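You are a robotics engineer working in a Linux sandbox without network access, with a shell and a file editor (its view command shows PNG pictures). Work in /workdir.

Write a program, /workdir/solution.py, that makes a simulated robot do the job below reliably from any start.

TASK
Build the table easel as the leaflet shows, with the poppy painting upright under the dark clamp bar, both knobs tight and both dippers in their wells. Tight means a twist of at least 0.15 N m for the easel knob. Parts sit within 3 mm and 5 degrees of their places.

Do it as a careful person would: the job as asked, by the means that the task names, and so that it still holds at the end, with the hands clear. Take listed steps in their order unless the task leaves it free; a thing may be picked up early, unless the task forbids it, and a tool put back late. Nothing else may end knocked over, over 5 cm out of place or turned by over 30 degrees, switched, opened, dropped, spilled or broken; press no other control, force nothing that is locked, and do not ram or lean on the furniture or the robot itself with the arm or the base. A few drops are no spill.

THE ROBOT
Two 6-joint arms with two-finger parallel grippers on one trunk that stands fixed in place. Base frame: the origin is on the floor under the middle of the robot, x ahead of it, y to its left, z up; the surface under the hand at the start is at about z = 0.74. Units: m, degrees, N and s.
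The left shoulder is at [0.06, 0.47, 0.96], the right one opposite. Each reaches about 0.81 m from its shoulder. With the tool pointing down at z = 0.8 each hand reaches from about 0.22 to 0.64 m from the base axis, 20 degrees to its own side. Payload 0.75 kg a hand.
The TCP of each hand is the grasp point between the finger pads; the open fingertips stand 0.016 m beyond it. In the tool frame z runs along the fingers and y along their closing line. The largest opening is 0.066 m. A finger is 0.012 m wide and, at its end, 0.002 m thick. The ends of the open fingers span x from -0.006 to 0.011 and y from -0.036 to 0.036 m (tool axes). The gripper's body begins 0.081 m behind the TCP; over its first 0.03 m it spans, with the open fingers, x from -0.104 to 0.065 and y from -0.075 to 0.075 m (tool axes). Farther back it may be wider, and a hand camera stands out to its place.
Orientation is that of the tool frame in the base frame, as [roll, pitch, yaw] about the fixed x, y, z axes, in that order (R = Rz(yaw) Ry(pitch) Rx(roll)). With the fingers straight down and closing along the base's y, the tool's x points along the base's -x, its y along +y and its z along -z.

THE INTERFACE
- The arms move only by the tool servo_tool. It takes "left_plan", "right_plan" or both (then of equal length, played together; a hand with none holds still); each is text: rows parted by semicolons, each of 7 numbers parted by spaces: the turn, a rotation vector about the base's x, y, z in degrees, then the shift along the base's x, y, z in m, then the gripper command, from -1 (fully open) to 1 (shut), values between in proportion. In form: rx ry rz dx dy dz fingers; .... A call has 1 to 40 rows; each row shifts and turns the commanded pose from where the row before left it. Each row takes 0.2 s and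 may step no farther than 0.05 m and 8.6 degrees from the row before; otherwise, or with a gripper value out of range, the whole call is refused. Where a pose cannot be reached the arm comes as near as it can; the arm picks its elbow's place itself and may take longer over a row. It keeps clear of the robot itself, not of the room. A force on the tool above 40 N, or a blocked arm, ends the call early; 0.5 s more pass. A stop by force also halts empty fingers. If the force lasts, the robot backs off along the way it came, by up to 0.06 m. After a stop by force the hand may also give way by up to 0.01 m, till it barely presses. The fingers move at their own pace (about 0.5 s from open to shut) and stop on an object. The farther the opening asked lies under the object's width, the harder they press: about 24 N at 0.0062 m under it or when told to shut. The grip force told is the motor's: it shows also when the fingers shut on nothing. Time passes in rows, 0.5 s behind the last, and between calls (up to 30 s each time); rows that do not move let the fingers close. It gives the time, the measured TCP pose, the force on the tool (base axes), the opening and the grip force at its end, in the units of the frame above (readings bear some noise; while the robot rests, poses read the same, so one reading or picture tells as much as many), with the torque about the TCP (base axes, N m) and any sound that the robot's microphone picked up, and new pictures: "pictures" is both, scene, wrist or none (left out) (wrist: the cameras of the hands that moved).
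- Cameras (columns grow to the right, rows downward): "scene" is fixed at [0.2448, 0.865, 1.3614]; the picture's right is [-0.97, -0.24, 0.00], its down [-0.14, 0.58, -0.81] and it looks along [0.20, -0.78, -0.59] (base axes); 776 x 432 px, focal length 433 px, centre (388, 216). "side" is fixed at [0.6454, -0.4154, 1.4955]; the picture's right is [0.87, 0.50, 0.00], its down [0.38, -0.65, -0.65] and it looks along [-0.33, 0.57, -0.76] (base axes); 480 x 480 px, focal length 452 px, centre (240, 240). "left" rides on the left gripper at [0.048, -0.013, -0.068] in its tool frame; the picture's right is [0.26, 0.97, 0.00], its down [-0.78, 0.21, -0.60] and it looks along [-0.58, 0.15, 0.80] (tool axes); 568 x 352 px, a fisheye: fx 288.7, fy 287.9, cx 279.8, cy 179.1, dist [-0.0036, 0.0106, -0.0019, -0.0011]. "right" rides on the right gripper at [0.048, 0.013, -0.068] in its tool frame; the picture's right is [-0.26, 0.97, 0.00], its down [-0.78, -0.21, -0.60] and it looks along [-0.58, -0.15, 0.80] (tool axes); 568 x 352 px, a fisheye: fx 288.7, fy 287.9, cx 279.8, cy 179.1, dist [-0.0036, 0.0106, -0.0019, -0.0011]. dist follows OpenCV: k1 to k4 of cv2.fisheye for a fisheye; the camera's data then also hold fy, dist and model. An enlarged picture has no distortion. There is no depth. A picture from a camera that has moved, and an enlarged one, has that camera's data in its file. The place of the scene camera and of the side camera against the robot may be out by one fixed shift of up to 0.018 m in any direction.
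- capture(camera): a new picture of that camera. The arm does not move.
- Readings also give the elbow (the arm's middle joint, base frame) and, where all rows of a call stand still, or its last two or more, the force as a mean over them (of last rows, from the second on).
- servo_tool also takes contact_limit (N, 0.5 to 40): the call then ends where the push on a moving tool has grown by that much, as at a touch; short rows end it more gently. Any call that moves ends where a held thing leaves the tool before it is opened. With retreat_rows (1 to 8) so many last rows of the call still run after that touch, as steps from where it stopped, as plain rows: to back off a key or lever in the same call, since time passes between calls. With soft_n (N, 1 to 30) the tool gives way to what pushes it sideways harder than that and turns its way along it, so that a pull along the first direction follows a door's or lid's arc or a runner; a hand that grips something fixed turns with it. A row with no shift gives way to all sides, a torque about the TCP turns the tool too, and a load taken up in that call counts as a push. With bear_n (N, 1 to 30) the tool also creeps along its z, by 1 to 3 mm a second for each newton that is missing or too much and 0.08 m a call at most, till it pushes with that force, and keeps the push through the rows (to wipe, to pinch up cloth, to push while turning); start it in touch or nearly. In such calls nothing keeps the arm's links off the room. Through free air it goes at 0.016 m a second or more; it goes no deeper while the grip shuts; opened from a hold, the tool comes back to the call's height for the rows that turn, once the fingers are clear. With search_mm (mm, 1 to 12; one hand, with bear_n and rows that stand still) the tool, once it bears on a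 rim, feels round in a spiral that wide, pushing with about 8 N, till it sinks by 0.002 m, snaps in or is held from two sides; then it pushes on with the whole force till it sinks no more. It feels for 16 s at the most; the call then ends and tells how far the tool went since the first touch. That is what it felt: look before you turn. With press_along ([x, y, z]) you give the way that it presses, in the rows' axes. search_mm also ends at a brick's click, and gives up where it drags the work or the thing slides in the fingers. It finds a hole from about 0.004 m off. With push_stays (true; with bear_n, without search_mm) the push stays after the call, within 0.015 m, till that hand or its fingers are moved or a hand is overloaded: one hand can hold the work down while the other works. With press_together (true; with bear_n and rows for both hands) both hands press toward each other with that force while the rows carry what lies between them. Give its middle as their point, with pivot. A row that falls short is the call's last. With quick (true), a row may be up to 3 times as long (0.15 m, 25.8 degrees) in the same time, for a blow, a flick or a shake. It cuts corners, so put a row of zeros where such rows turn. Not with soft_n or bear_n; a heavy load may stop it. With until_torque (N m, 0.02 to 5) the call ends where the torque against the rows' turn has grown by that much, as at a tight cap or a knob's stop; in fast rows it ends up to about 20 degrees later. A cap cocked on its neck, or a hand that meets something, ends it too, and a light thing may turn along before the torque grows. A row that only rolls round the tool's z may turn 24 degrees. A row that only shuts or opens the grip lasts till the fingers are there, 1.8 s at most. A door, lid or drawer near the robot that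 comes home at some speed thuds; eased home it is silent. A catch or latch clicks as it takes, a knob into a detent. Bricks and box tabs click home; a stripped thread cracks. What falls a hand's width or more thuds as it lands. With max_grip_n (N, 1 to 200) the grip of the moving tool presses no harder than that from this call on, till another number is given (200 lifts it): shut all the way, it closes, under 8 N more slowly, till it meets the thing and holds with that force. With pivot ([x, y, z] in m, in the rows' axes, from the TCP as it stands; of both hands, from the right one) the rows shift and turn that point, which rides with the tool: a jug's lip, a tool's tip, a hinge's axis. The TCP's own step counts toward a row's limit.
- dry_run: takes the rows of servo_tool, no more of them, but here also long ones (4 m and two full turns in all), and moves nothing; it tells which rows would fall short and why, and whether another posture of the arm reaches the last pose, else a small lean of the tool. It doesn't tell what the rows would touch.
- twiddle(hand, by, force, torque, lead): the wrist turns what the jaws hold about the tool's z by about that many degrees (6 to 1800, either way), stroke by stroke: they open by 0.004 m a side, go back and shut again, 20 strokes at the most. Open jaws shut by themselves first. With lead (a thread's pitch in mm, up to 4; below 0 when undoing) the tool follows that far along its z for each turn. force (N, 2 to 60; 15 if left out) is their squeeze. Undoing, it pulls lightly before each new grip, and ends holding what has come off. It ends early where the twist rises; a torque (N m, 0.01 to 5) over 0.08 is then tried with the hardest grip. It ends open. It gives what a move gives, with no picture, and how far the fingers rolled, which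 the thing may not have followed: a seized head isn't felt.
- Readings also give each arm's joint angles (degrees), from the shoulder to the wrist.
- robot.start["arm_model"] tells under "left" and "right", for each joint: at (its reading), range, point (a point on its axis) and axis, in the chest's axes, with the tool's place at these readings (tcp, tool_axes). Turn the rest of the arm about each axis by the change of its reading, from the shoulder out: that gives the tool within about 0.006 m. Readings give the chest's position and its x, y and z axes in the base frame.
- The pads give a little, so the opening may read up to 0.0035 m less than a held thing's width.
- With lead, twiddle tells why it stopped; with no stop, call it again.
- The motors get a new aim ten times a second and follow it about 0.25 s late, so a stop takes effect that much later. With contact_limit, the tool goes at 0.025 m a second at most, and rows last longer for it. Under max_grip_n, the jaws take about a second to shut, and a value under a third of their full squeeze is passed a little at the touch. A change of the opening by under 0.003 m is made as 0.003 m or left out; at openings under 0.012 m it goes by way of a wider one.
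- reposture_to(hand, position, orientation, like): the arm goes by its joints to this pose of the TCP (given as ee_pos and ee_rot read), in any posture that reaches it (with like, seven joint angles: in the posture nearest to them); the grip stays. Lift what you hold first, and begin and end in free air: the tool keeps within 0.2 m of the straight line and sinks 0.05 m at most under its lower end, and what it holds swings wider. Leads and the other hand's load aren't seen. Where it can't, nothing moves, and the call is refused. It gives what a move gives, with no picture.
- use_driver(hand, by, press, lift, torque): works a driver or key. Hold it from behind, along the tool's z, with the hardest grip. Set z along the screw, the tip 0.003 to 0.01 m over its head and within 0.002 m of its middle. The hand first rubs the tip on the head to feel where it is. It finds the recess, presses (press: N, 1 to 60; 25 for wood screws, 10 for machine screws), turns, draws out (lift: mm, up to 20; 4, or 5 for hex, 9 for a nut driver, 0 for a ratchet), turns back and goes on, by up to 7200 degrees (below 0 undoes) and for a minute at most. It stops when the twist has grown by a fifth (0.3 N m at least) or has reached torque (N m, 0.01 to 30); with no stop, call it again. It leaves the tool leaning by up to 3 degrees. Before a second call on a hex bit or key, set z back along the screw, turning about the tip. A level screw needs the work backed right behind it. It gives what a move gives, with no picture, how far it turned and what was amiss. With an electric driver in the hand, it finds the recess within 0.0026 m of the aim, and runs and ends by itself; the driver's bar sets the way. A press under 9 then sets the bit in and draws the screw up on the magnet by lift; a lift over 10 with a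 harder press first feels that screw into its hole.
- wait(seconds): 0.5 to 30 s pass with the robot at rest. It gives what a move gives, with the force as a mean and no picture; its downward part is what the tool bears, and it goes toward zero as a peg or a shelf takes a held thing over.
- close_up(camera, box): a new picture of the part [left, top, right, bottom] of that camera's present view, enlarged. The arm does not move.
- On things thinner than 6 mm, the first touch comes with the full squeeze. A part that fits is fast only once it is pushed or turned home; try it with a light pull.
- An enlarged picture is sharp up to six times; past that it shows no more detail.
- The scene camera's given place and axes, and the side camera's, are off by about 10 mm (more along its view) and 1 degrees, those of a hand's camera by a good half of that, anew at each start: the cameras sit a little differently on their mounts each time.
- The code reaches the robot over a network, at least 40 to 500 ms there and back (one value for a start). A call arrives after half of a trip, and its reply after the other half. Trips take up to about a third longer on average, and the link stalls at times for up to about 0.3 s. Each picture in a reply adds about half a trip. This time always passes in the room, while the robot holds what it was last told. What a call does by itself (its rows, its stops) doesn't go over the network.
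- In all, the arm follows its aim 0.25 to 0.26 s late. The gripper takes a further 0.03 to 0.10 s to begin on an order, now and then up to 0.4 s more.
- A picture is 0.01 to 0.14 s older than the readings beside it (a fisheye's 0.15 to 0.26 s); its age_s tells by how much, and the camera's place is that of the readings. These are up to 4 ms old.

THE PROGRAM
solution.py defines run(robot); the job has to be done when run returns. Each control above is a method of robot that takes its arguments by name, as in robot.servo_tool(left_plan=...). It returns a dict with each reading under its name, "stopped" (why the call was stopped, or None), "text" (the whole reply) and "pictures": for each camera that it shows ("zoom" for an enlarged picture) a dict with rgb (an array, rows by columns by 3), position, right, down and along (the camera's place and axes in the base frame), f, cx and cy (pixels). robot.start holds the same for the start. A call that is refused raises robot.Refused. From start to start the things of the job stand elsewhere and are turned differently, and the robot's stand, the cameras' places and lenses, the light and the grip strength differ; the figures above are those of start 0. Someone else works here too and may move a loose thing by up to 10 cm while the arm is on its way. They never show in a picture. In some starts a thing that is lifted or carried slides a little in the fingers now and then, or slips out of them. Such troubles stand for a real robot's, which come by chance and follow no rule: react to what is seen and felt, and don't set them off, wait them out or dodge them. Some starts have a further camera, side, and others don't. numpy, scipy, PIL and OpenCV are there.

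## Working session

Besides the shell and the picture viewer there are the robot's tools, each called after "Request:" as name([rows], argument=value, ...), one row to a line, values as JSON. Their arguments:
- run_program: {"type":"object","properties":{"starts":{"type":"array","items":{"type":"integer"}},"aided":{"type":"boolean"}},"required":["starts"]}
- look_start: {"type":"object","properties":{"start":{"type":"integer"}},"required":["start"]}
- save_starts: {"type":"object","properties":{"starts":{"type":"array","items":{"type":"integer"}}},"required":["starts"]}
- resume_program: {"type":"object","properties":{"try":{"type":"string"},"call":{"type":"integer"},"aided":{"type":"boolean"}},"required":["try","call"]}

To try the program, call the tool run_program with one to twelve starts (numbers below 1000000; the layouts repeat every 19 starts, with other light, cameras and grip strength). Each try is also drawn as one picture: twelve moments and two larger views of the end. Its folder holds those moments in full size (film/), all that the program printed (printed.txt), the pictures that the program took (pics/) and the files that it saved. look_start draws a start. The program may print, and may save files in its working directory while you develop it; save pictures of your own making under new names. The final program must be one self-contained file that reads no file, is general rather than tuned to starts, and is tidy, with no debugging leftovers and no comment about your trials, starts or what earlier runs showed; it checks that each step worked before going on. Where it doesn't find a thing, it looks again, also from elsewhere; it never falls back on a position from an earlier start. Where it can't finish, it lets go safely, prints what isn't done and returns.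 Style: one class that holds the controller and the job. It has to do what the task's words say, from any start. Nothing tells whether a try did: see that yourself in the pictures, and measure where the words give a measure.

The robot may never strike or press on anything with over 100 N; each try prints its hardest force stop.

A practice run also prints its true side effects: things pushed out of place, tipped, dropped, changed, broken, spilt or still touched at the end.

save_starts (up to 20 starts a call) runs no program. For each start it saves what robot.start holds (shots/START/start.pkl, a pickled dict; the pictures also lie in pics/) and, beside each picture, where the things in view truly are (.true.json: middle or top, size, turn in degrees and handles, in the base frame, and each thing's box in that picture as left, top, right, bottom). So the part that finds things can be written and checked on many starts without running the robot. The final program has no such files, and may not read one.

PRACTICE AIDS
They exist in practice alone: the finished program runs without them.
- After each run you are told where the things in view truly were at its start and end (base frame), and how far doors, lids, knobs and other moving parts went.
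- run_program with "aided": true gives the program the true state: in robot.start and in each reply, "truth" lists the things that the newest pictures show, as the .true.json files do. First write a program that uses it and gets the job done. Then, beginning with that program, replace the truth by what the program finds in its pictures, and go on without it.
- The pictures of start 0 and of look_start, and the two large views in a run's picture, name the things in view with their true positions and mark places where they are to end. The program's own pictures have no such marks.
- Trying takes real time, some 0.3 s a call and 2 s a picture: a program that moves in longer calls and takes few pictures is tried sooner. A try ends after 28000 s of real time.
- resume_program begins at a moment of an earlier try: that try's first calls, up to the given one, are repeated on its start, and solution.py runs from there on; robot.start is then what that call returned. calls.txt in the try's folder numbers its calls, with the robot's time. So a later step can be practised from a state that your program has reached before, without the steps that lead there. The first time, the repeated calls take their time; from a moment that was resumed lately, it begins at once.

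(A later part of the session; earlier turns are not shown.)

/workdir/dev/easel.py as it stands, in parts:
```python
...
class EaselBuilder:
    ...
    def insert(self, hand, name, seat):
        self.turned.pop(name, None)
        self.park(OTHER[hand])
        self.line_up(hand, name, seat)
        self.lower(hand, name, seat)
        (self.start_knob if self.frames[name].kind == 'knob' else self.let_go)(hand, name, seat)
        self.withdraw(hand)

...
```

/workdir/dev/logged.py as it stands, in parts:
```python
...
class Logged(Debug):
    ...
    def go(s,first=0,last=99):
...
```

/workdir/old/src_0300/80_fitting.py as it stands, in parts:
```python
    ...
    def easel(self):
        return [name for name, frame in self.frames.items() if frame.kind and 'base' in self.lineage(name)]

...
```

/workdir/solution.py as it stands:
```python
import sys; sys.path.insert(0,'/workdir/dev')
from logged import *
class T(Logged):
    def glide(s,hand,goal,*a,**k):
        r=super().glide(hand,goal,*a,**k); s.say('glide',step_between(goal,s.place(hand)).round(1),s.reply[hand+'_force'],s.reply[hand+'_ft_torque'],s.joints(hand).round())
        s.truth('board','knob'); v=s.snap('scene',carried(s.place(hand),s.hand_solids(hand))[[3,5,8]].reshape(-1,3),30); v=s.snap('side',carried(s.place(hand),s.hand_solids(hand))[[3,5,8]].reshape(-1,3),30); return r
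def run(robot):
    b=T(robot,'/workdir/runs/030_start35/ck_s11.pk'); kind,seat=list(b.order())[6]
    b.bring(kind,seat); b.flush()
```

```bash
cd /workdir; cat > tools/lint.py <<'E'
import sys,dis,builtins,importlib,types,ast,re
sys.path.insert(0,'/workdir/dev')
import logged,easel
def codes(c):
    yield c
    for k in c.co_consts:
        if isinstance(k,types.CodeType): yield from codes(k)
used=set()
for mod in (easel,logged):
    src=open(mod.__file__).read()
    for c in codes(compile(src,mod.__file__,'exec')):
        for i in dis.get_instructions(c):
            if i.opname=='LOAD_GLOBAL' and not hasattr(mod,i.argval) and not hasattr(builtins,i.argval): print('undefined',mod.__name__,c.co_name,i.argval)
src=open(easel.__file__).read(); tree=ast.parse(src)
attrs={n.attr for n in ast.walk(tree) if isinstance(n,ast.Attribute) and isinstance(n.value,ast.Name) and n.value.id=='self' and isinstance(n.ctx,ast.Store)}
for n in ast.walk(tree):
    if isinstance(n,ast.Attribute) and isinstance(n.value,ast.Name) and n.value.id=='self' and n.attr not in attrs and not hasattr(easel.EaselBuilder,n.attr): print('no attr',n.attr,n.lineno)
names=[n.name for n in ast.walk(tree) if isinstance(n,ast.FunctionDef)]+[t.id for n in tree.body if isinstance(n,ast.Assign) for x in n.targets for t in ast.walk(x) if isinstance(t,ast.Name)]
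for n in names:
    if len(re.findall(r'\b%s\b'%n,src))<2 and n not in('run','__init__'): print('unused',n)
print('lines',src.count('\n'),'longest',max(map(len,src.split('\n'))))
E
python3 tools/lint.py; cat > tools/devsol.py <<'E'
import sys; sys.path.insert(0,'/workdir/dev')
from logged import *
def run(robot):
    Logged(robot).go()
E
cp tools/devsol.py solution.py
```

```text
no attr trace 1961
lines 2120 longest 147
```

```bash
cd /workdir && cat solution.py && cat tools/build.sh && wc -l src/*.py dev/easel.py && ls runs | tail -20 && python3 tools/lint.py
```

```text
import sys; sys.path.insert(0,'/workdir/dev')
from logged import *
def run(robot):
    Logged(robot).go()
#!/bin/bash
cat /workdir/src/[0-9]*.py > /workdir/dev/easel.py
   167 src/10_geometry.py
   178 src/20_shapes.py
   207 src/30_vision.py
    67 src/35_parts.py
    54 src/40_head.py
   181 src/50_belief.py
    62 src/55_looking.py
   138 src/57_finding.py
   184 src/60_motion.py
   223 src/65_planning.py
   113 src/67_survey.py
   177 src/70_handling.py
   218 src/80_fitting.py
   151 src/90_job.py
  2120 dev/easel.py
  4240 total
027_start5
027_start7
027_start8
027_start9
028_start23
028_start25
028_start26
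028_start27
028_start28
028_start29
028_start31
028_start32
028_start33
028_start35
028_start36
028_start37
029_start35
030_start35
031_start16
032_start35
no attr trace 1961
lines 2120 longest 147
```

```bash
cd /workdir && cat dev/logged.py && cat tools/brief.sh
```

```text
from aid import *
import traceback
class Logged(Debug):
    def say(s,*a): print('[%d]'%s.robot.n,*a,flush=True)
    record=None
    def view(s,camera,picture):
        if s.record is not None: s.record.append((camera,picture,{k:v for k,v in s.reply.items() if k not in('pictures','truth')}))
        return super().view(camera,picture)
    def survey(s):
        s.record=[]; super().survey()
        pickle.dump(dict(start=s.robot.start,views=s.record),open('views.pk','wb')); s.record=None
        s.say('things',' | '.join('%s %.0f %.0f %.0f %.0f'%(n,*apply(s.place(n),MODELS[s.frames[n].kind].middle),heading(s.place(n)[:3,2 if 'post' in n else 0])) for n in s.things()),'LOST',s.lost)
    def seek(s,views,name,kind):
        f=super().seek(views,name,kind); s.found=f; return f
    def relocate(s,views,name):
        r=super().relocate(views,name); f=s.found
        if r: s.say('   found',name,'%.2f'%f.score,'askew'*f.askew,np.round(apply(f.T,MODELS[s.frames[name].kind].middle)),'up',np.round(f.T[2,:3],2),'yaw %.0f'%heading(f.T[:3,2 if 'post' in name else 0]),len(views))
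        return r
    def register(s,view,names):
        r=super().register(view,names)
        if not r: s.say('   unregistered',view.camera,view.n)
        return r
    def search(s,views,names):
        s.say('search',names if len(names)<12 else 'all'); super().search(views,names); s.say('searched; lost',s.lost)
    def choose_site(s):
        s.rehearsing=True; s.merits=[]; t=time.process_time(); r=super().choose_site(); s.rehearsing=False
        s.say('site',r[:2,3].round(),'%.0f'%heading(r[:3,0]),np.round(s.merits,1).tolist(),'cpu %.0f'%(time.process_time()-t)); return r
    rehearsing=False
    def rehearse(s,site,to_beat):
        r=super().rehearse(site,to_beat); s.merits.append(r); return r
    def pick_up(s,plan):
        s.say('pick',plan.name,plan.hand,'skew',plan.skew,'merit %.2f'%plan.merit,plan.grip[:3,3].round(),plan.grip[:3,2])
        return super().pick_up(plan)
    def close_on(s,plan,*f):
        off=untwist(s.relative(plan.name,plan.hand)@plan.grip); super().close_on(plan,*f); s.grip=plan.grip; a=s.arms[plan.hand]; s.say('  closed',off.round(1),untwist(s.relative(plan.name,plan.hand)@plan.grip).round(1),'%.1f'%a.opening,'marks',a.marks and len(a.marks.uv))
    def relabel(s,name,twin):
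        super().relabel(name,twin); s.grip=inverse(twin)@s.grip
    def check_load(s,hand,*a):
        s.how=''; super().check_load(hand,*a); n=s.arms[hand].load; s.say('  load',s.how or 'kept',untwist(s.relative(n,hand)@s.grip).round(1),'blur %.1f'%s.blur(n,hand),'%.1f'%s.arms[hand].opening)
    how=''
    def track_load(s,hand,*a):
        n=s.arms[hand].load; T=s.frames[n].T; r=super().track_load(hand,*a); s.how+='lost' if not r else '' if s.frames[n].T is T else 'MOVED'; return r
    def measure_load(s,hand,view): s.how+='meas'; super().measure_load(hand,view)
    def come_down(s,hand,name,seat):
        n=s.robot.n; super().come_down(hand,name,seat); s.say('      came',s.robot.n-n,s.error_at(name,seat@shift(z=PARTS[s.frames[name].kind].entry+3.5)).round(1))
    def on_stud(s,hand,name,seat):
        e=s.error_at(name,seat).round(1); r=super().on_stud(hand,name,seat); s.say('  on stud',r,e,s.error_at(name,seat).round(1)); return r
    def glide(s,hand,goal,*a,**k):
        n=s.robot.n; r=super().glide(hand,goal,*a,**k)
        if n==s.robot.n: s.say('      glide refused',hand,step_between(s.place(hand),goal))
        return r
    def settle(s,hand,name,goal,*a,**k):
        n=s.robot.n; r=super().settle(hand,name,goal,*a,**k); A=s.arms[hand]; d=np.linalg.norm((links(hand,A.read+A.made_good)[3]-links(hand,A.read)[3])[:3,3])
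        if d>5 or not r: s.say('      settle',name,r,s.robot.n-n,'made good %.1f'%d,untwist(inverse(goal)@s.place(name)).round(1))
        return r
    def travel(s,hand,goal):
        r=super().travel(hand,goal)
        if not r: s.say('      no travel',hand,s.joints(hand).round(),goal.round(),s.room(hand,np.array([s.joints(hand),goal])).round())
        return r
    def trace(s,name,felt,free):
        if len(felt)>1 or not felt or len(free)<4: s.say('   stroke',s.turned[name],np.round(felt,2).tolist(),'%.2f'%np.median(free),[round(a.opening,1) for a in s.arms.values()])
    def plan_strokes(s,name,seat):
        p=super().plan_strokes(name,seat)
        if not s.rehearsing and p: s.say('  strokes',p.hand,p.stroke,'lean %.0f'%np.degrees(np.arccos(-p.grip[2,2])),'%.2f'%p.merit,s.turned[name])
        return p
    def hand_over(s,giver,plan): s.say('handover',giver,plan.grip[:3,3].round(),plan.grip[:3,2]); return super().hand_over(giver,plan)
    def set_down(s,hand,place): s.say('set down',place[:3,3].round(),'%.0f'%heading(place[:3,0])); return super().set_down(hand,place)
    def refit(s,name,seat): s.say('refit',name); return super().refit(name,seat)
    def inspect(s,hand,name,*a,**k):
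        r=super().inspect(hand,name,*a,**k); s.say('  inspect',r,sd(s.doubt(name,HOSTS[s.frames[name].kind]))); return r
    def slide(s,hand,name,seat,height,*a):
        super().slide(hand,name,seat,height,*a); s.say('      slid %.0f'%height,s.error_at(name,seat@shift(z=height)).round(1),s.reply[hand+'_force'])
    def lower(s,hand,name,seat):
        try: return super().lower(hand,name,seat)
        finally: s.say('  lowered',s.error_at(name,seat).round(1),s.reply[hand+'_force'])
    def check_seated(s,name,seat):
        r=super().check_seated(name,seat); s.say('  seated',r,untwist(inverse(seat)@s.frames[name].T).round(1)); return r
    def go(s,first=0,last=99):
        try:
            for i,(what,step,args) in enumerate(s.steps()):
                if first<=i<=last:
                    s.say('STEP',i,what); ok=s.persist(step,*args,attempts=s.attempts); s.checkpoint('s%d'%i)
                    if not ok: print('NOT DONE',what); break
            else: print('ALL DONE')
            for h in HANDS: s.persist(s.clear,h,attempts=2)
        except Exception: traceback.print_exc(file=sys.stdout)
        s.flush()
        print('\n'*700)
    attempts=4
#!/bin/bash
# brief.sh RUN start... : condensed log
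r=$1; shift
for k in "$@"; do echo "--- $k"; grep -E "${P:-STEP|pick|lowered|seated|etback|!!|handover|set down|search|strokes|Error|DONE|refit|site|no travel|refused}" /workdir/runs/${r}_start$k/printed.txt | sed -E "s/'//g; s/ +/ /g; s/\(the readings.*//" | cut -c1-${W:-150} | uniq | head -n ${N:-60}; done
```

Request:
run_program(starts=[42,44,45,46,47,48,50,51,52,54,55,56])

```text
start 42: the program ran to its end; ended at 2035 s after 1072 calls; force stops 0; side effects: none; picture: runs/033_start42/film.png
truly, at the start (base frame, m): easel base middle [0.476, 0.006, 0.773], turned -95.0 degrees; easel post middle [0.455, 0.345, 0.773], turned -90.0 degrees; water dipper middle [0.545, -0.3, 0.769], turned -83.0 degrees; easel post middle [0.455, 0.295, 0.773], turned -90.0 degrees; water dipper middle [0.342, -0.277, 0.769], turned -99.0 degrees; easel ledge middle [0.412, -0.271, 0.776], turned -97.0 degrees; poppy painting middle [0.587, -0.291, 0.824], turned -97.0 degrees; easel clamp bar middle [0.489, -0.28, 0.771], turned -97.0 degrees; easel head rail middle [0.455, 0.235, 0.772], turned 0.0 degrees; easel knob middle [0.388, 0.141, 0.758], turned 106.0 degrees; easel knob middle [0.565, 0.167, 0.758], turned -90.0 degrees; easel parts board middle [0.455, 0.255, 0.752], turned -90.0 degrees; easel parts board middle [0.453, -0.276, 0.759], turned -97.0 degrees
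truly, at the end (base frame, m): easel base middle [0.357, -0.031, 0.773], turned 90.0 degrees; easel post middle [0.328, 0.044, 0.896], turned 179.0 degrees; water dipper middle [0.431, -0.067, 0.769], turned -86.0 degrees; easel post middle [0.326, -0.106, 0.896], turned 179.0 degrees; water dipper middle [0.432, 0.003, 0.769], turned -104.0 degrees; easel ledge middle [0.349, -0.032, 0.815], turned 89.0 degrees; poppy painting middle [0.339, -0.031, 0.893], turned 90.0 degrees; easel clamp bar middle [0.317, -0.031, 0.971], turned 90.0 degrees; easel head rail middle [0.304, -0.03, 1.011], turned 90.0 degrees; easel knob middle [0.302, -0.105, 1.026], turned 140.0 degrees; easel knob middle [0.303, 0.044, 1.026], turned 145.0 degrees
.9
[1008]       came 7 [ 0.   0.  -0.2 -0.1 -0.1 -0.4]
[1009]       slid 9 [ 0.1  0.1 -0.1  0.4  0.2 -0.4] [-8.9, -7.4, 2.6]
[1010]       slid -1 [-0.   0.1  0.   0.4  0.   1.2] [-1.3, -1.1, 4.5]
[1012]   load MOVED [-1.2 -0.6 -0.7 -0.7 -0.  -1. ] blur 3.0 40.5
[1013]       slid -3 [ 0.3 -0.3 -0.2  1.4 -0.8  2.9] [3.8, 0.7, 12.0]
[1013]   lowered [ 0.3 -0.3 -0.2  1.4 -0.8 -0.1] [3.8, 0.7, 12.0]
[1020]   inspect True [0.47 0.39 0.5  0.38 0.32 0.54]
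[1020]   seated True [ 0.1 -0.2  0.   0.1 -0.2 -1.5]
== s14 call 1020 t=1945 cpu=205
[1020] STEP 15 fitting the dipper
[1020] pick dipper 2 right skew 0 merit 2.60 [ 0.  4. 36.] [-0.   -0.17 -0.98]
[1032]       settle right True 4 made good 8.7 [ 0.  -0.1 -0.  -0.2  0.7  0.7]
[1035]   closed [-0.   0.1  0.   0.2 -0.7 -0.7] [ 0.   2.1  0.   0.9  0.3 -0.6] 41.2 marks 26
[1038]   load kept [ 0.   2.1  0.   0.9  0.3 -0.6] blur 1.1 41.2
[1041]   load kept [ 0.   2.1  0.   0.9  0.3 -0.6] blur 1.2 41.2
[1044]   load kept [ 0.   2.1  0.   0.9  0.3 -0.6] blur 1.3 41.2
[1046]   load kept [ 0.   2.1  0.   0.9  0.3 -0.6] blur 1.3 41.2
[1049]   inspect True [0.49 0.46 1.81 0.62 0.29 0.48]
[1052]   inspect True [0.41 0.35 1.81 0.37 0.22 0.4 ]
[1054]   load MOVED [-0.3  2.1 -0.1  0.8  0.  -0. ] blur 1.4 41.2
[1058]       came 6 [ 0.2 -0.1  0.2  0.1  0.2 -0.6]
[1059]       slid 9 [-0.1 -0.2 -0.   0.4 -0.6 -0. ] [2.4, 2.1, 2.5]
[1060]       slid -1 [-0.2 -0.3 -0.2  0.1 -0.7  1.2] [-1.6, -0.9, 6.5]
[1062]   load kept [-0.3  2.1 -0.1  0.8  0.  -0. ] blur 1.4 41.2
[1063]       slid -3 [ 0.1 -0.1 -0.2  0.3 -0.7  3.2] [-5.5, -5.2, 4.6]
[1063]   lowered [ 0.1 -0.1 -0.2  0.3 -0.7  0.2] [-5.5, -5.2, 4.6]
[1070]   inspect True [0.49 0.41 0.5  0.36 0.32 0.82]
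[1070]   seated True [ 0.4 -0.1 -0.   0.  -0.3 -0.4]
== s15 call 1070 t=2024 cpu=207
ALL DONE

start 44: the program ran to its end; ended at 2351 s after 1289 calls; force stops 6, the hardest at 40 N; side effects: none; picture: runs/033_start44/film.png
truly, at the start (base frame, m): easel base middle [0.53, 0.017, 0.773], turned -100.0 degrees; easel post middle [0.507, 0.356, 0.773], turned -88.0 degrees; water dipper middle [0.393, -0.149, 0.769], turned 20.0 degrees; easel post middle [0.509, 0.306, 0.773], turned -88.0 degrees; water dipper middle [0.377, -0.281, 0.769], turned -96.0 degrees; easel ledge middle [0.454, -0.243, 0.776], turned -96.0 degrees; poppy painting middle [0.63, -0.261, 0.824], turned -96.0 degrees; easel clamp bar middle [0.555, -0.278, 0.769], turned 87.0 degrees; easel head rail middle [0.51, 0.246, 0.772], turned 2.0 degrees; easel knob middle [0.538, 0.187, 0.758], turned -155.0 degrees; easel knob middle [0.623, 0.181, 0.758], turned -88.0 degrees; easel parts board middle [0.496, -0.248, 0.759], turned -96.0 degrees; easel parts board middle [0.51, 0.266, 0.752], turned -88.0 degrees
truly, at the end (base frame, m): easel base middle [0.433, 0.057, 0.777], turned -18.0 degrees; easel post middle [0.513, 0.058, 0.9], turned -108.0 degrees; water dipper middle [0.443, -0.024, 0.77], turned -157.0 degrees; easel post middle [0.372, 0.105, 0.901], turned 162.0 degrees; water dipper middle [0.377, -0.002, 0.77], turned -51.0 degrees; easel ledge middle [0.436, 0.064, 0.819], turned -18.0 degrees; poppy painting middle [0.44, 0.07, 0.897], turned -18.0 degrees; easel clamp bar middle [0.446, 0.088, 0.976], turned -18.0 degrees; easel head rail middle [0.45, 0.099, 1.016], turned -19.0 degrees; easel knob middle [0.521, 0.077, 1.031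], turned 162.0 degrees; easel knob middle [0.38, 0.124, 1.032], turned -52.0 degrees
.3 -0.   2.1] [-8.5, -10.9, 3.9]
[1202]   lowered [ 0.1 -0.   0.2  0.3 -0.  -0.9] [-8.5, -10.9, 3.9]
[1209]   inspect True [0.55 0.45 0.5  0.38 0.37 0.8 ]
[1209]   seated True [ 0.1  0.3 -0.   0.  -0.  -2.2]
== s14 call 1209 t=2172 cpu=257
[1209] STEP 15 fitting the dipper
[1209] pick dipper 1 right skew 0 merit 2.86 [ 3. -2. 37.] [ 0.  0. -1.]
[1219]       settle right True 3 made good 5.6 [-0.1 -0.1  0.2 -0.3  0.9  0.6]
[1225]   closed [-0.2 -0.  -0.1 -1.   0.9 -0.2] [-0.7 -1.   0.  -1.2 -0.2 -3.2] 40.9 marks 41
[1228]   load MOVED [-1.4 -1.   0.  -1.4 -0.3 -0.5] blur 1.2 41.1
[1231]   load kept [-1.4 -1.   0.  -1.4 -0.3 -0.5] blur 1.3 40.7
[1233]   load kept [-1.4 -1.   0.  -1.4 -0.3 -0.5] blur 1.4 40.7
[1236]   inspect True [0.65 0.65 1.94 0.5  0.44 0.5 ]
[1240]   inspect False [0.64 0.65 1.94 0.49 0.44 0.5 ]
[1243]   inspect False [0.64 0.65 1.94 0.49 0.44 0.49]
[1246]   inspect False [0.64 0.65 1.94 0.49 0.43 0.49]
[1249]   inspect False [0.64 0.65 1.94 0.49 0.43 0.49]
[1252]   inspect False [0.64 0.65 1.94 0.48 0.43 0.49]
[1254]   load kept [-1.2 -1.2  0.  -1.4 -0.4 -0.4] blur 1.1 40.7
[1266]       came 14 [0.1 0.1 0.1 0.6 0.5 0.2]
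[1267]       slid 9 [ 0.  -0.1  0.2 -0.9 -0.1 -1. ] [-0.9, -1.6, 2.0]
[1268]       slid -1 [ 0.1  0.1 -0.1  0.   0.5  1.6] [-3.0, -2.9, 2.9]
[1270]   load kept [-1.2 -1.2  0.  -1.4 -0.4 -0.4] blur 1.2 40.5
[1271]       slid -3 [ 0.2  0.  -0.1  0.2  0.5  1.6] [1.5, 3.8, 10.6]
[1271]   lowered [ 0.2  0.  -0.1  0.2  0.5 -1.4] [1.5, 3.8, 10.6]
[1278]   inspect False [0.7 0.5 0.5 0.4 0.5 2. ]
[1281]   inspect False [0.7 0.5 0.5 0.4 0.5 2. ]
[1284]   inspect True [0.54 0.41 0.5  0.29 0.36 1.35]
[1287]   inspect True [0.39 0.34 0.5  0.25 0.3  0.29]
[1287]   seated True [-0.1  0.1 -0.   0.2  0.5 -0.2]
== s15 call 1287 t=2339 cpu=262
ALL DONE

start 45: the program ran to its end; ended at 2295 s after 1157 calls; force stops 0; side effects: none; picture: runs/033_start45/film.png
truly, at the start (base frame, m): easel base middle [0.482, 0.009, 0.773], turned 99.0 degrees; easel post middle [0.455, 0.345, 0.773], turned -90.0 degrees; water dipper middle [0.341, -0.151, 0.769], turned 15.0 degrees; easel post middle [0.455, 0.295, 0.773], turned -90.0 degrees; water dipper middle [0.326, -0.337, 0.769], turned 88.0 degrees; easel ledge middle [0.413, -0.255, 0.776], turned -90.0 degrees; poppy painting middle [0.59, -0.255, 0.824], turned -90.0 degrees; easel clamp bar middle [0.491, -0.255, 0.771], turned -90.0 degrees; easel head rail middle [0.455, 0.235, 0.772], turned 0.0 degrees; easel knob middle [0.335, 0.124, 0.754], turned 93.0 degrees; easel knob middle [0.565, 0.167, 0.758], turned -90.0 degrees; easel parts board middle [0.455, -0.255, 0.759], turned -90.0 degrees; easel parts board middle [0.455, 0.255, 0.752], turned -90.0 degrees; easel leaflet middle [0.731, -0.018, 0.873], turned -90.0 degrees; red painting shirt middle [0.612, -0.537, 0.762], its own corners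 (two of the hem, then the upper outer ends) [[0.592, -0.579, 0.741], [0.626, -0.544, 0.762], [0.545, -0.621, 0.743], [0.686, -0.569, 0.741]], the middle of its top edge [0.534, -0.437, 0.744], 24% lying open
truly, at the end (base frame, m): easel base middle [0.369, 0.003, 0.773], turned 92.0 degrees; easel post middle [0.341, -0.073, 0.897], turned -178.0 degrees; water dipper middle [0.442, 0.039, 0.769], turned -6.0 degrees; easel post middle [0.336, 0.076, 0.897], turned -178.0 degrees; water dipper middle [0.444, -0.031, 0.769], turned 29.0 degrees; easel ledge middle [0.361, 0.002, 0.815], turned 92.0 degrees; poppy painting middle [0.35, 0.003, 0.893], turned 92.0 degrees; easel clamp bar middle [0.329, 0.001, 0.971], turned 92.0 degrees; easel head rail middle [0.316, 0.0, 1.012], turned -88.0 degrees; easel knob middle [0.316, -0.074, 1.027], turned 30.0 degrees; easel knob middle [0.312, 0.075, 1.028], turned 171.0 degrees
091]   load kept [-0.   1.5 -0.   0.4  0.3 -1.1] blur 1.3 40.6
[1094]   inspect True [0.42 0.45 1.94 0.53 0.3  0.4 ]
[1097]   inspect True [0.36 0.4  1.94 0.47 0.25 0.37]
[1098]       settle dipper 1 True 1 made good 5.7 [ 0.5  0.2  0.4  0.8  2.5 -3.1]
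[1100]   load kept [ 0.1  0.4 -0.1  0.1  0.1 -0.5] blur 1.0 40.6
[1104]       came 7 [ 0.  -0.4  0.4  0.8  0.4 -0.1]
[1105]       slid 9 [-0.4 -0.4  0.   1.7 -1.1  2. ] [-0.9, -1.6, 4.4]
[1106]       slid -1 [-0.5 -0.5  0.1  1.5 -1.4 10.6] [-8.5, -11.6, 14.6]
[1108]   load kept [ 0.1  0.4 -0.1  0.1  0.1 -0.5] blur 1.1 40.6
[1109]       slid 3 [-0.5 -0.6  0.   2.4 -2.2  5.9] [-8.0, -7.3, 7.8]
[1110]       slid -0 [-0.4 -0.7 -0.   2.5 -1.4  8.3] [0.1, -3.4, 15.1]
[1111]       slid 30 [-0.1 -0.2  0.1  1.4 -0.3 -3.5] [-1.1, -0.7, -3.9]
[1111]   lowered [-0.1 -0.2  0.1  1.4 -0.3 26.5] [-1.1, -0.7, -3.9]
Setback: the dipper 1 caught on its way down
[1123] search []
[1123] searched; lost set()
[1125]   load MOVED [ 1.   0.4 -0.4 -0.1  0.2 -0.9] blur 1.3 40.6
[1127]   load kept [ 1.   0.4 -0.4 -0.1  0.2 -0.9] blur 1.4 40.6
[1130]   inspect True [0.39 0.43 2.27 0.51 0.26 0.32]
[1133]   inspect True [0.34 0.38 2.27 0.45 0.23 0.3 ]
[1136]   load kept [ 1.3  0.2 -0.6 -0.2  0.3 -0.7] blur 1.1 40.6
[1144]       came 11 [ 0.1  0.1  0.1 -0.7  0.1  0.6]
[1145]       slid 9 [ 0.1  0.2 -0.3 -1.3  1.  -0.8] [-1.7, -1.7, 2.3]
[1146]       slid -1 [ 0.1  0.3 -0.4 -1.1 -0.2 -0.6] [-8.9, -9.7, 2.1]
[1148]   load MOVED [ 0.7 -2.8 -0.3 -3.1  0.1 -1.6] blur 1.4 40.3
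[1149]       slid -3 [ 0.2 -0.4 -0.4  0.9  0.2  1.2] [-5.3, -4.1, 5.3]
[1149]   lowered [ 0.2 -0.4 -0.4  0.9  0.2 -1.8] [-5.3, -4.1, 5.3]
[1156]   inspect True [0.55 0.44 0.5  0.37 0.38 0.87]
[1156]   seated True [ 0.1 -0.3 -0.  -0.1 -0.2 -1.2]
== s15 call 1156 t=2288 cpu=230
ALL DONE

start 46: the program ran to its end; ended at 2190 s after 1121 calls; force stops 0; side effects: none; picture: runs/033_start46/film.png
truly, at the start (base frame, m): easel base middle [0.473, 0.043, 0.773], turned -89.0 degrees; easel post middle [0.415, 0.436, 0.773], turned -91.0 degrees; water dipper middle [0.291, -0.11, 0.769], turned 129.0 degrees; easel post middle [0.414, 0.386, 0.773], turned -91.0 degrees; water dipper middle [0.304, -0.203, 0.769], turned 99.0 degrees; easel ledge middle [0.369, -0.214, 0.776], turned -89.0 degrees; poppy painting middle [0.546, -0.212, 0.824], turned -89.0 degrees; easel clamp bar middle [0.447, -0.213, 0.771], turned -89.0 degrees; easel head rail middle [0.413, 0.326, 0.772], turned -1.0 degrees; easel knob middle [0.428, 0.174, 0.749], turned 68.0 degrees; easel knob middle [0.522, 0.256, 0.758], turned -91.0 degrees; easel parts board middle [0.411, -0.214, 0.759], turned -89.0 degrees; easel parts board middle [0.413, 0.346, 0.752], turned -91.0 degrees; easel leaflet middle [0.715, 0.002, 0.873], turned -96.0 degrees
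truly, at the end (base frame, m): easel base middle [0.359, 0.055, 0.773], turned 46.0 degrees; easel post middle [0.389, 0.13, 0.896], turned 136.0 degrees; water dipper middle [0.388, -0.021, 0.769], turned 124.0 degrees; easel post middle [0.285, 0.022, 0.896], turned -134.0 degrees; water dipper middle [0.437, 0.03, 0.769], turned -63.0 degrees; easel ledge middle [0.353, 0.061, 0.815], turned 46.0 degrees; poppy painting middle [0.346, 0.067, 0.893], turned 46.0 degrees; easel clamp bar middle [0.33, 0.083, 0.971], turned 46.0 degrees; easel head rail middle [0.322, 0.092, 1.011], turned 46.0 degrees; easel knob middle [0.268, 0.039, 1.026], turned 83.0 degrees; easel knob middle [0.372, 0.147, 1.026], turned -52.0 degrees; easel parts board middle [0.413, 0.353, 0.752], turned -88.0 degrees
1 -0.4  0.   1.3  0.3  1.4] [-1.2, -1.4, 3.5]
[1062]   load kept [ 0.7 -0.5  0.3 -0.8 -0.   1.7] blur 1.7 41.4
[1063]       slid -3 [ 0.2 -0.5  0.   1.5  0.5  3. ] [-0.3, -2.1, 5.7]
[1063]   lowered [ 0.2 -0.5  0.   1.5  0.5  0. ] [-0.3, -2.1, 5.7]
[1070]   inspect True [0.47 0.39 0.5  0.37 0.31 0.63]
[1070]   seated True [-0.2  0.4  0.   0.3  0.1 -1.1]
== s14 call 1070 t=2087 cpu=202
[1070] STEP 15 fitting the dipper
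[1070] pick dipper 2 right skew 0 merit 2.97 [-2. -3. 37.] [ 0. -0. -1.]
[1078]       settle right True 3 made good 7.6 [ 0.   0.   0.1  0.1 -0.3  2.5]
[1085]   closed [-0.1 -0.1  0.1 -1.1 -0.  -0.2] [-0.2  1.  -0.  -0.6  0.1  0.6] 40.3 marks 35
[1088]   load kept [-0.2  1.  -0.  -0.6  0.1  0.6] blur 1.1 40.3
[1091]   load kept [-0.2  1.  -0.  -0.6  0.1  0.6] blur 1.2 40.3
[1093]   load kept [-0.2  1.  -0.  -0.6  0.1  0.6] blur 1.4 40.3
[1096]   inspect True [0.52 0.47 1.74 0.53 0.47 0.41]
[1096]   inspect False [0.52 0.47 1.74 0.53 0.47 0.41]
[1096]   inspect False [0.52 0.47 1.74 0.53 0.47 0.41]
[1096]   inspect False [0.52 0.47 1.74 0.53 0.47 0.41]
[1099]   inspect True [0.6  0.76 4.36 1.53 0.32 2.01]
[1102]   inspect True [0.5  0.55 4.36 0.86 0.29 1.11]
[1104]   load kept [ 0.  -0.  -0.  -1.6 -0.4 -1.1] blur 2.4 40.3
[1108]       came 6 [-0.   0.2 -0.1 -0.4 -0.5 -1.6]
[1109]       slid 9 [-0.   0.2 -0.1 -0.5 -0.6 -0.9] [-0.1, -0.1, 2.1]
[1110]       slid -1 [-0.   0.1 -0.1 -0.4 -0.4  0. ] [-2.3, -3.0, 4.5]
[1112]   load kept [ 0.  -0.  -0.  -1.6 -0.4 -1.1] blur 2.4 40.3
[1113]       slid -3 [-0.   0.1  0.1 -0.2 -0.4  1.9] [-0.4, -1.0, 7.5]
[1113]   lowered [-0.   0.1  0.1 -0.2 -0.4 -1.1] [-0.4, -1.0, 7.5]
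[1120]   inspect True [0.44 0.37 0.5  0.39 0.33 0.37]
[1120]   seated True [ 0.2 -0.   0.   0.  -0.  -0.6]
== s15 call 1120 t=2182 cpu=206
ALL DONE

start 47: the program ran to its end; ended at 2497 s after 1288 calls; force stops 0; side effects: none; picture: runs/033_start47/film.png
truly, at the start (base frame, m): easel base middle [0.504, 0.117, 0.773], turned -91.0 degrees; easel post middle [0.506, 0.458, 0.773], turned -88.0 degrees; water dipper middle [0.398, -0.099, 0.769], turned -97.0 degrees; easel post middle [0.508, 0.409, 0.773], turned -88.0 degrees; water dipper middle [0.412, -0.038, 0.769], turned -20.0 degrees; easel ledge middle [0.465, -0.152, 0.776], turned -97.0 degrees; poppy painting middle [0.641, -0.173, 0.824], turned -97.0 degrees; easel clamp bar middle [0.591, -0.124, 0.76], turned -84.0 degrees; easel head rail middle [0.51, 0.349, 0.772], turned 2.0 degrees; easel knob middle [0.515, 0.27, 0.758], turned -119.0 degrees; easel knob middle [0.623, 0.285, 0.758], turned -88.0 degrees; easel parts board middle [0.507, -0.157, 0.759], turned -97.0 degrees; easel parts board middle [0.509, 0.369, 0.752], turned -88.0 degrees
truly, at the end (base frame, m): easel base middle [0.443, 0.107, 0.773], turned 0.0 degrees; easel post middle [0.368, 0.138, 0.896], turned 180.0 degrees; water dipper middle [0.479, 0.034, 0.769], turned -42.0 degrees; easel post middle [0.518, 0.137, 0.896], turned 180.0 degrees; water dipper middle [0.407, 0.034, 0.769], turned -73.0 degrees; easel ledge middle [0.443, 0.115, 0.815], turned 0.0 degrees; poppy painting middle [0.442, 0.125, 0.893], turned 0.0 degrees; easel clamp bar middle [0.443, 0.147, 0.971], turned 0.0 degrees; easel head rail middle [0.443, 0.16, 1.011], turned 0.0 degrees; easel knob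 middle [0.518, 0.162, 1.026], turned -143.0 degrees; easel knob middle [0.368, 0.162, 1.026], turned 100.0 degrees
 good 9.0 [ 0.2 -0.2 -0.2 -0.7  0.9  0.8]
[1200]   load kept [-0.4 -8.  -0.2  1.8 -0.  -3.5] blur 1.3 40.0
[1220]       came 24 [ 0.  -0.1 -0.1  0.9 -0.6  1.4]
[1221]       slid 9 [ 0.1 -0.  -0.1  1.9  1.1  2.1] [-9.0, -9.7, 4.0]
[1222]       slid -1 [ 0.9  0.2  0.1  1.2  2.5 11. ] [-2.7, -9.0, 17.9]
[1224]   load kept [-0.4 -8.  -0.2  1.8 -0.  -3.5] blur 1.6 40.0
[1225]       slid 4 [0.8 0.1 0.  1.1 2.6 6.1] [-3.6, -7.4, 13.4]
[1226]       slid 1 [0.8 0.1 0.1 1.1 2.5 9. ] [-4.0, -7.4, 14.7]
[1227]       slid 30 [-0.1  0.3 -0.  -1.1 -0.  -7.3] [5.6, 5.1, -4.0]
[1227]   lowered [-0.1  0.3 -0.  -1.1 -0.  22.7] [5.6, 5.1, -4.0]
Setback: the dipper 1 caught on its way down
[1241] search []
[1241] searched; lost set()
[1245]   load MOVED [ -0.4 -10.2  -0.2   2.    0.1  -3.9] blur 3.1 40.0
[1247]   load kept [ -0.4 -10.2  -0.2   2.    0.1  -3.9] blur 3.3 40.0
[1250]   inspect False [2.27 3.54 2.7  2.22 1.45 0.97]
[1253]   inspect False [2.27 3.54 2.7  2.22 1.45 0.97]
[1256]   inspect True [0.49 0.46 2.7  0.31 0.28 0.81]
[1259]   inspect False [0.49 0.46 2.7  0.31 0.28 0.81]
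[1262]   inspect True [0.47 0.44 2.7  0.28 0.28 0.8 ]
[1264]   load kept [-0.2 -9.7 -0.   2.  -0.2 -3.8] blur 1.5 40.0
[1272]       came 10 [ 0.3 -0.  -0.1  0.5  0.5  1.1]
[1273]       slid 9 [ 0.2 -0.1  0.1  0.5  0.9  1.4] [-4.2, -7.7, 2.4]
[1274]       slid -1 [ 0.4 -0.2 -0.2  1.   1.7  4.8] [-2.4, -4.0, 4.7]
[1276]   load kept [-0.2 -9.7 -0.   2.  -0.2 -3.8] blur 1.8 40.0
[1277]       slid -3 [ 0.5 -0.2  0.3 -0.2  1.2  2.9] [0.2, 0.9, 6.3]
[1277]   lowered [ 0.5 -0.2  0.3 -0.2  1.2  0.3] [0.2, 0.9, 6.3]
[1284]   inspect True [0.55 0.45 0.5  0.34 0.37 1.41]
[1287]   inspect True [0.52 0.41 0.5  0.28 0.34 0.66]
[1287]   seated True [-0.5 -0.5  0.  -0.5  0.3 -1.1]
== s15 call 1287 t=2490 cpu=201
ALL DONE

start 48: the program ran to its end; ended at 2101 s after 1226 calls; force stops 0; side effects: none; picture: runs/033_start48/film.png
truly, at the start (base frame, m): easel base middle [0.502, -0.088, 0.773], turned -93.0 degrees; easel post middle [0.46, 0.306, 0.773], turned -89.0 degrees; water dipper middle [0.327, -0.276, 0.769], turned 1.0 degrees; easel post middle [0.461, 0.256, 0.773], turned -89.0 degrees; water dipper middle [0.346, -0.385, 0.769], turned -86.0 degrees; easel ledge middle [0.416, -0.334, 0.776], turned -86.0 degrees; poppy painting middle [0.592, -0.321, 0.824], turned -86.0 degrees; easel clamp bar middle [0.493, -0.328, 0.771], turned -86.0 degrees; easel head rail middle [0.462, 0.196, 0.772], turned 1.0 degrees; easel knob middle [0.493, 0.108, 0.758], turned 118.0 degrees; easel knob middle [0.573, 0.13, 0.758], turned -89.0 degrees; easel parts board middle [0.457, -0.331, 0.759], turned -86.0 degrees; red painting shirt middle [0.612, -0.587, 0.762], its own corners (two of the hem, then the upper outer ends) [[0.592, -0.629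, 0.741], [0.626, -0.594, 0.762], [0.545, -0.671, 0.743], [0.686, -0.619, 0.741]], the middle of its top edge [0.534, -0.487, 0.744], 24% lying open; easel parts board middle [0.462, 0.216, 0.752], turned -89.0 degrees
truly, at the end (base frame, m): easel base middle [0.446, -0.042, 0.773], turned 16.0 degrees; easel post middle [0.51, 0.008, 0.896], turned -164.0 degrees; water dipper middle [0.433, -0.122, 0.769], turned 177.0 degrees; easel post middle [0.366, -0.033, 0.896], turned -165.0 degrees; water dipper middle [0.5, -0.103, 0.769], turned 85.0 degrees; easel ledge middle [0.444, -0.034, 0.815], turned 16.0 degrees; poppy painting middle [0.439, -0.025, 0.893], turned 16.0 degrees; easel clamp bar middle [0.435, -0.003, 0.971], turned 16.0 degrees; easel head rail middle [0.431, 0.009, 1.011], turned 16.0 degrees; easel knob middle [0.36, -0.009, 1.026], turned 178.0 degrees; easel knob middle [0.503, 0.031, 1.026], turned -68.0 degrees
[0.52 1.01 4.36 0.73 0.54 0.78]
[1146]   load kept [-0.4  0.4  0.   1.2 -1.1 -2.5] blur 2.3 41.0
[1158]       came 14 [-0.1 -0.  -0.1 -0.4 -0.4  0.7]
[1159]       slid 9 [ 0.3 -0.6 -0.1  2.   1.7  3. ] [-6.3, -5.5, 4.4]
[1160]       slid -1 [ 0.3 -0.4  0.5  0.7  1.5  9.2] [-7.0, -4.3, 15.9]
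[1162]   load MOVED [-1.1  2.9  0.   0.2 -1.  -3.8] blur 2.5 41.1
[1163]       slid 3 [ 0.5 -0.5  0.1  0.7  1.3  6.2] [-11.2, -11.4, 9.3]
[1164]       slid 0 [ 0.4 -0.6  0.2  1.1  1.4  8.9] [-10.5, -9.0, 13.5]
[1165]       slid 30 [-0.2  0.4  0.1 -0.9 -0.1 -6.1] [-1.0, 0.7, -4.6]
[1165]   lowered [-0.2  0.4  0.1 -0.9 -0.1 23.9] [-1.0, 0.7, -4.6]
Setback: the dipper 2 caught on its way down
[1179] search []
[1179] searched; lost set()
[1182]   load MOVED [-0.9  3.1  0.  -0.1 -1.  -4.2] blur 2.6 41.0
[1184]   load kept [-0.9  3.1  0.  -0.1 -1.  -4.2] blur 2.7 41.0
[1187]   inspect False [1.34 1.41 4.61 1.11 1.14 1.16]
[1190]   inspect False [1.34 1.41 4.61 1.1  1.14 1.16]
[1194]   inspect True [0.49 0.81 4.61 0.69 0.5  0.66]
[1198]   inspect False [0.49 0.81 4.61 0.69 0.5  0.66]
[1198]   inspect False [0.49 0.81 4.61 0.69 0.5  0.66]
[1202]   inspect True [0.41 0.64 4.61 0.52 0.45 0.46]
[1205]   load kept [-1.   3.3  0.   0.2 -1.1 -4.1] blur 2.0 41.0
[1213]       came 11 [-0.  -0.3 -0.   0.6  0.2  3.3]
[1214]       slid 9 [-0.2  0.1  0.1 -0.9 -0.6 -0.6] [0.1, 1.4, 2.3]
[1215]       slid -1 [-0.2  0.   0.1 -1.1 -0.2  1.3] [-2.2, -0.8, 6.4]
[1217]   load kept [-1.   3.3  0.   0.2 -1.1 -4.1] blur 2.0 40.9
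[1218]       slid -3 [-0.2  0.   0.2  0.1  0.1  3.1] [-11.3, -7.9, 6.6]
[1218]   lowered [-0.2  0.   0.2  0.1  0.1  0.1] [-11.3, -7.9, 6.6]
[1225]   inspect True [0.45 0.38 0.5  0.38 0.32 0.5 ]
[1225]   seated True [-0.1  0.1  0.  -0.   0.2  0.3]
== s15 call 1225 t=2094 cpu=177
ALL DONE

start 50: the program ran to its end; ended at 1664 s after 951 calls; force stops 1, the hardest at 40 N; side effects: none; picture: runs/033_start50/film.png
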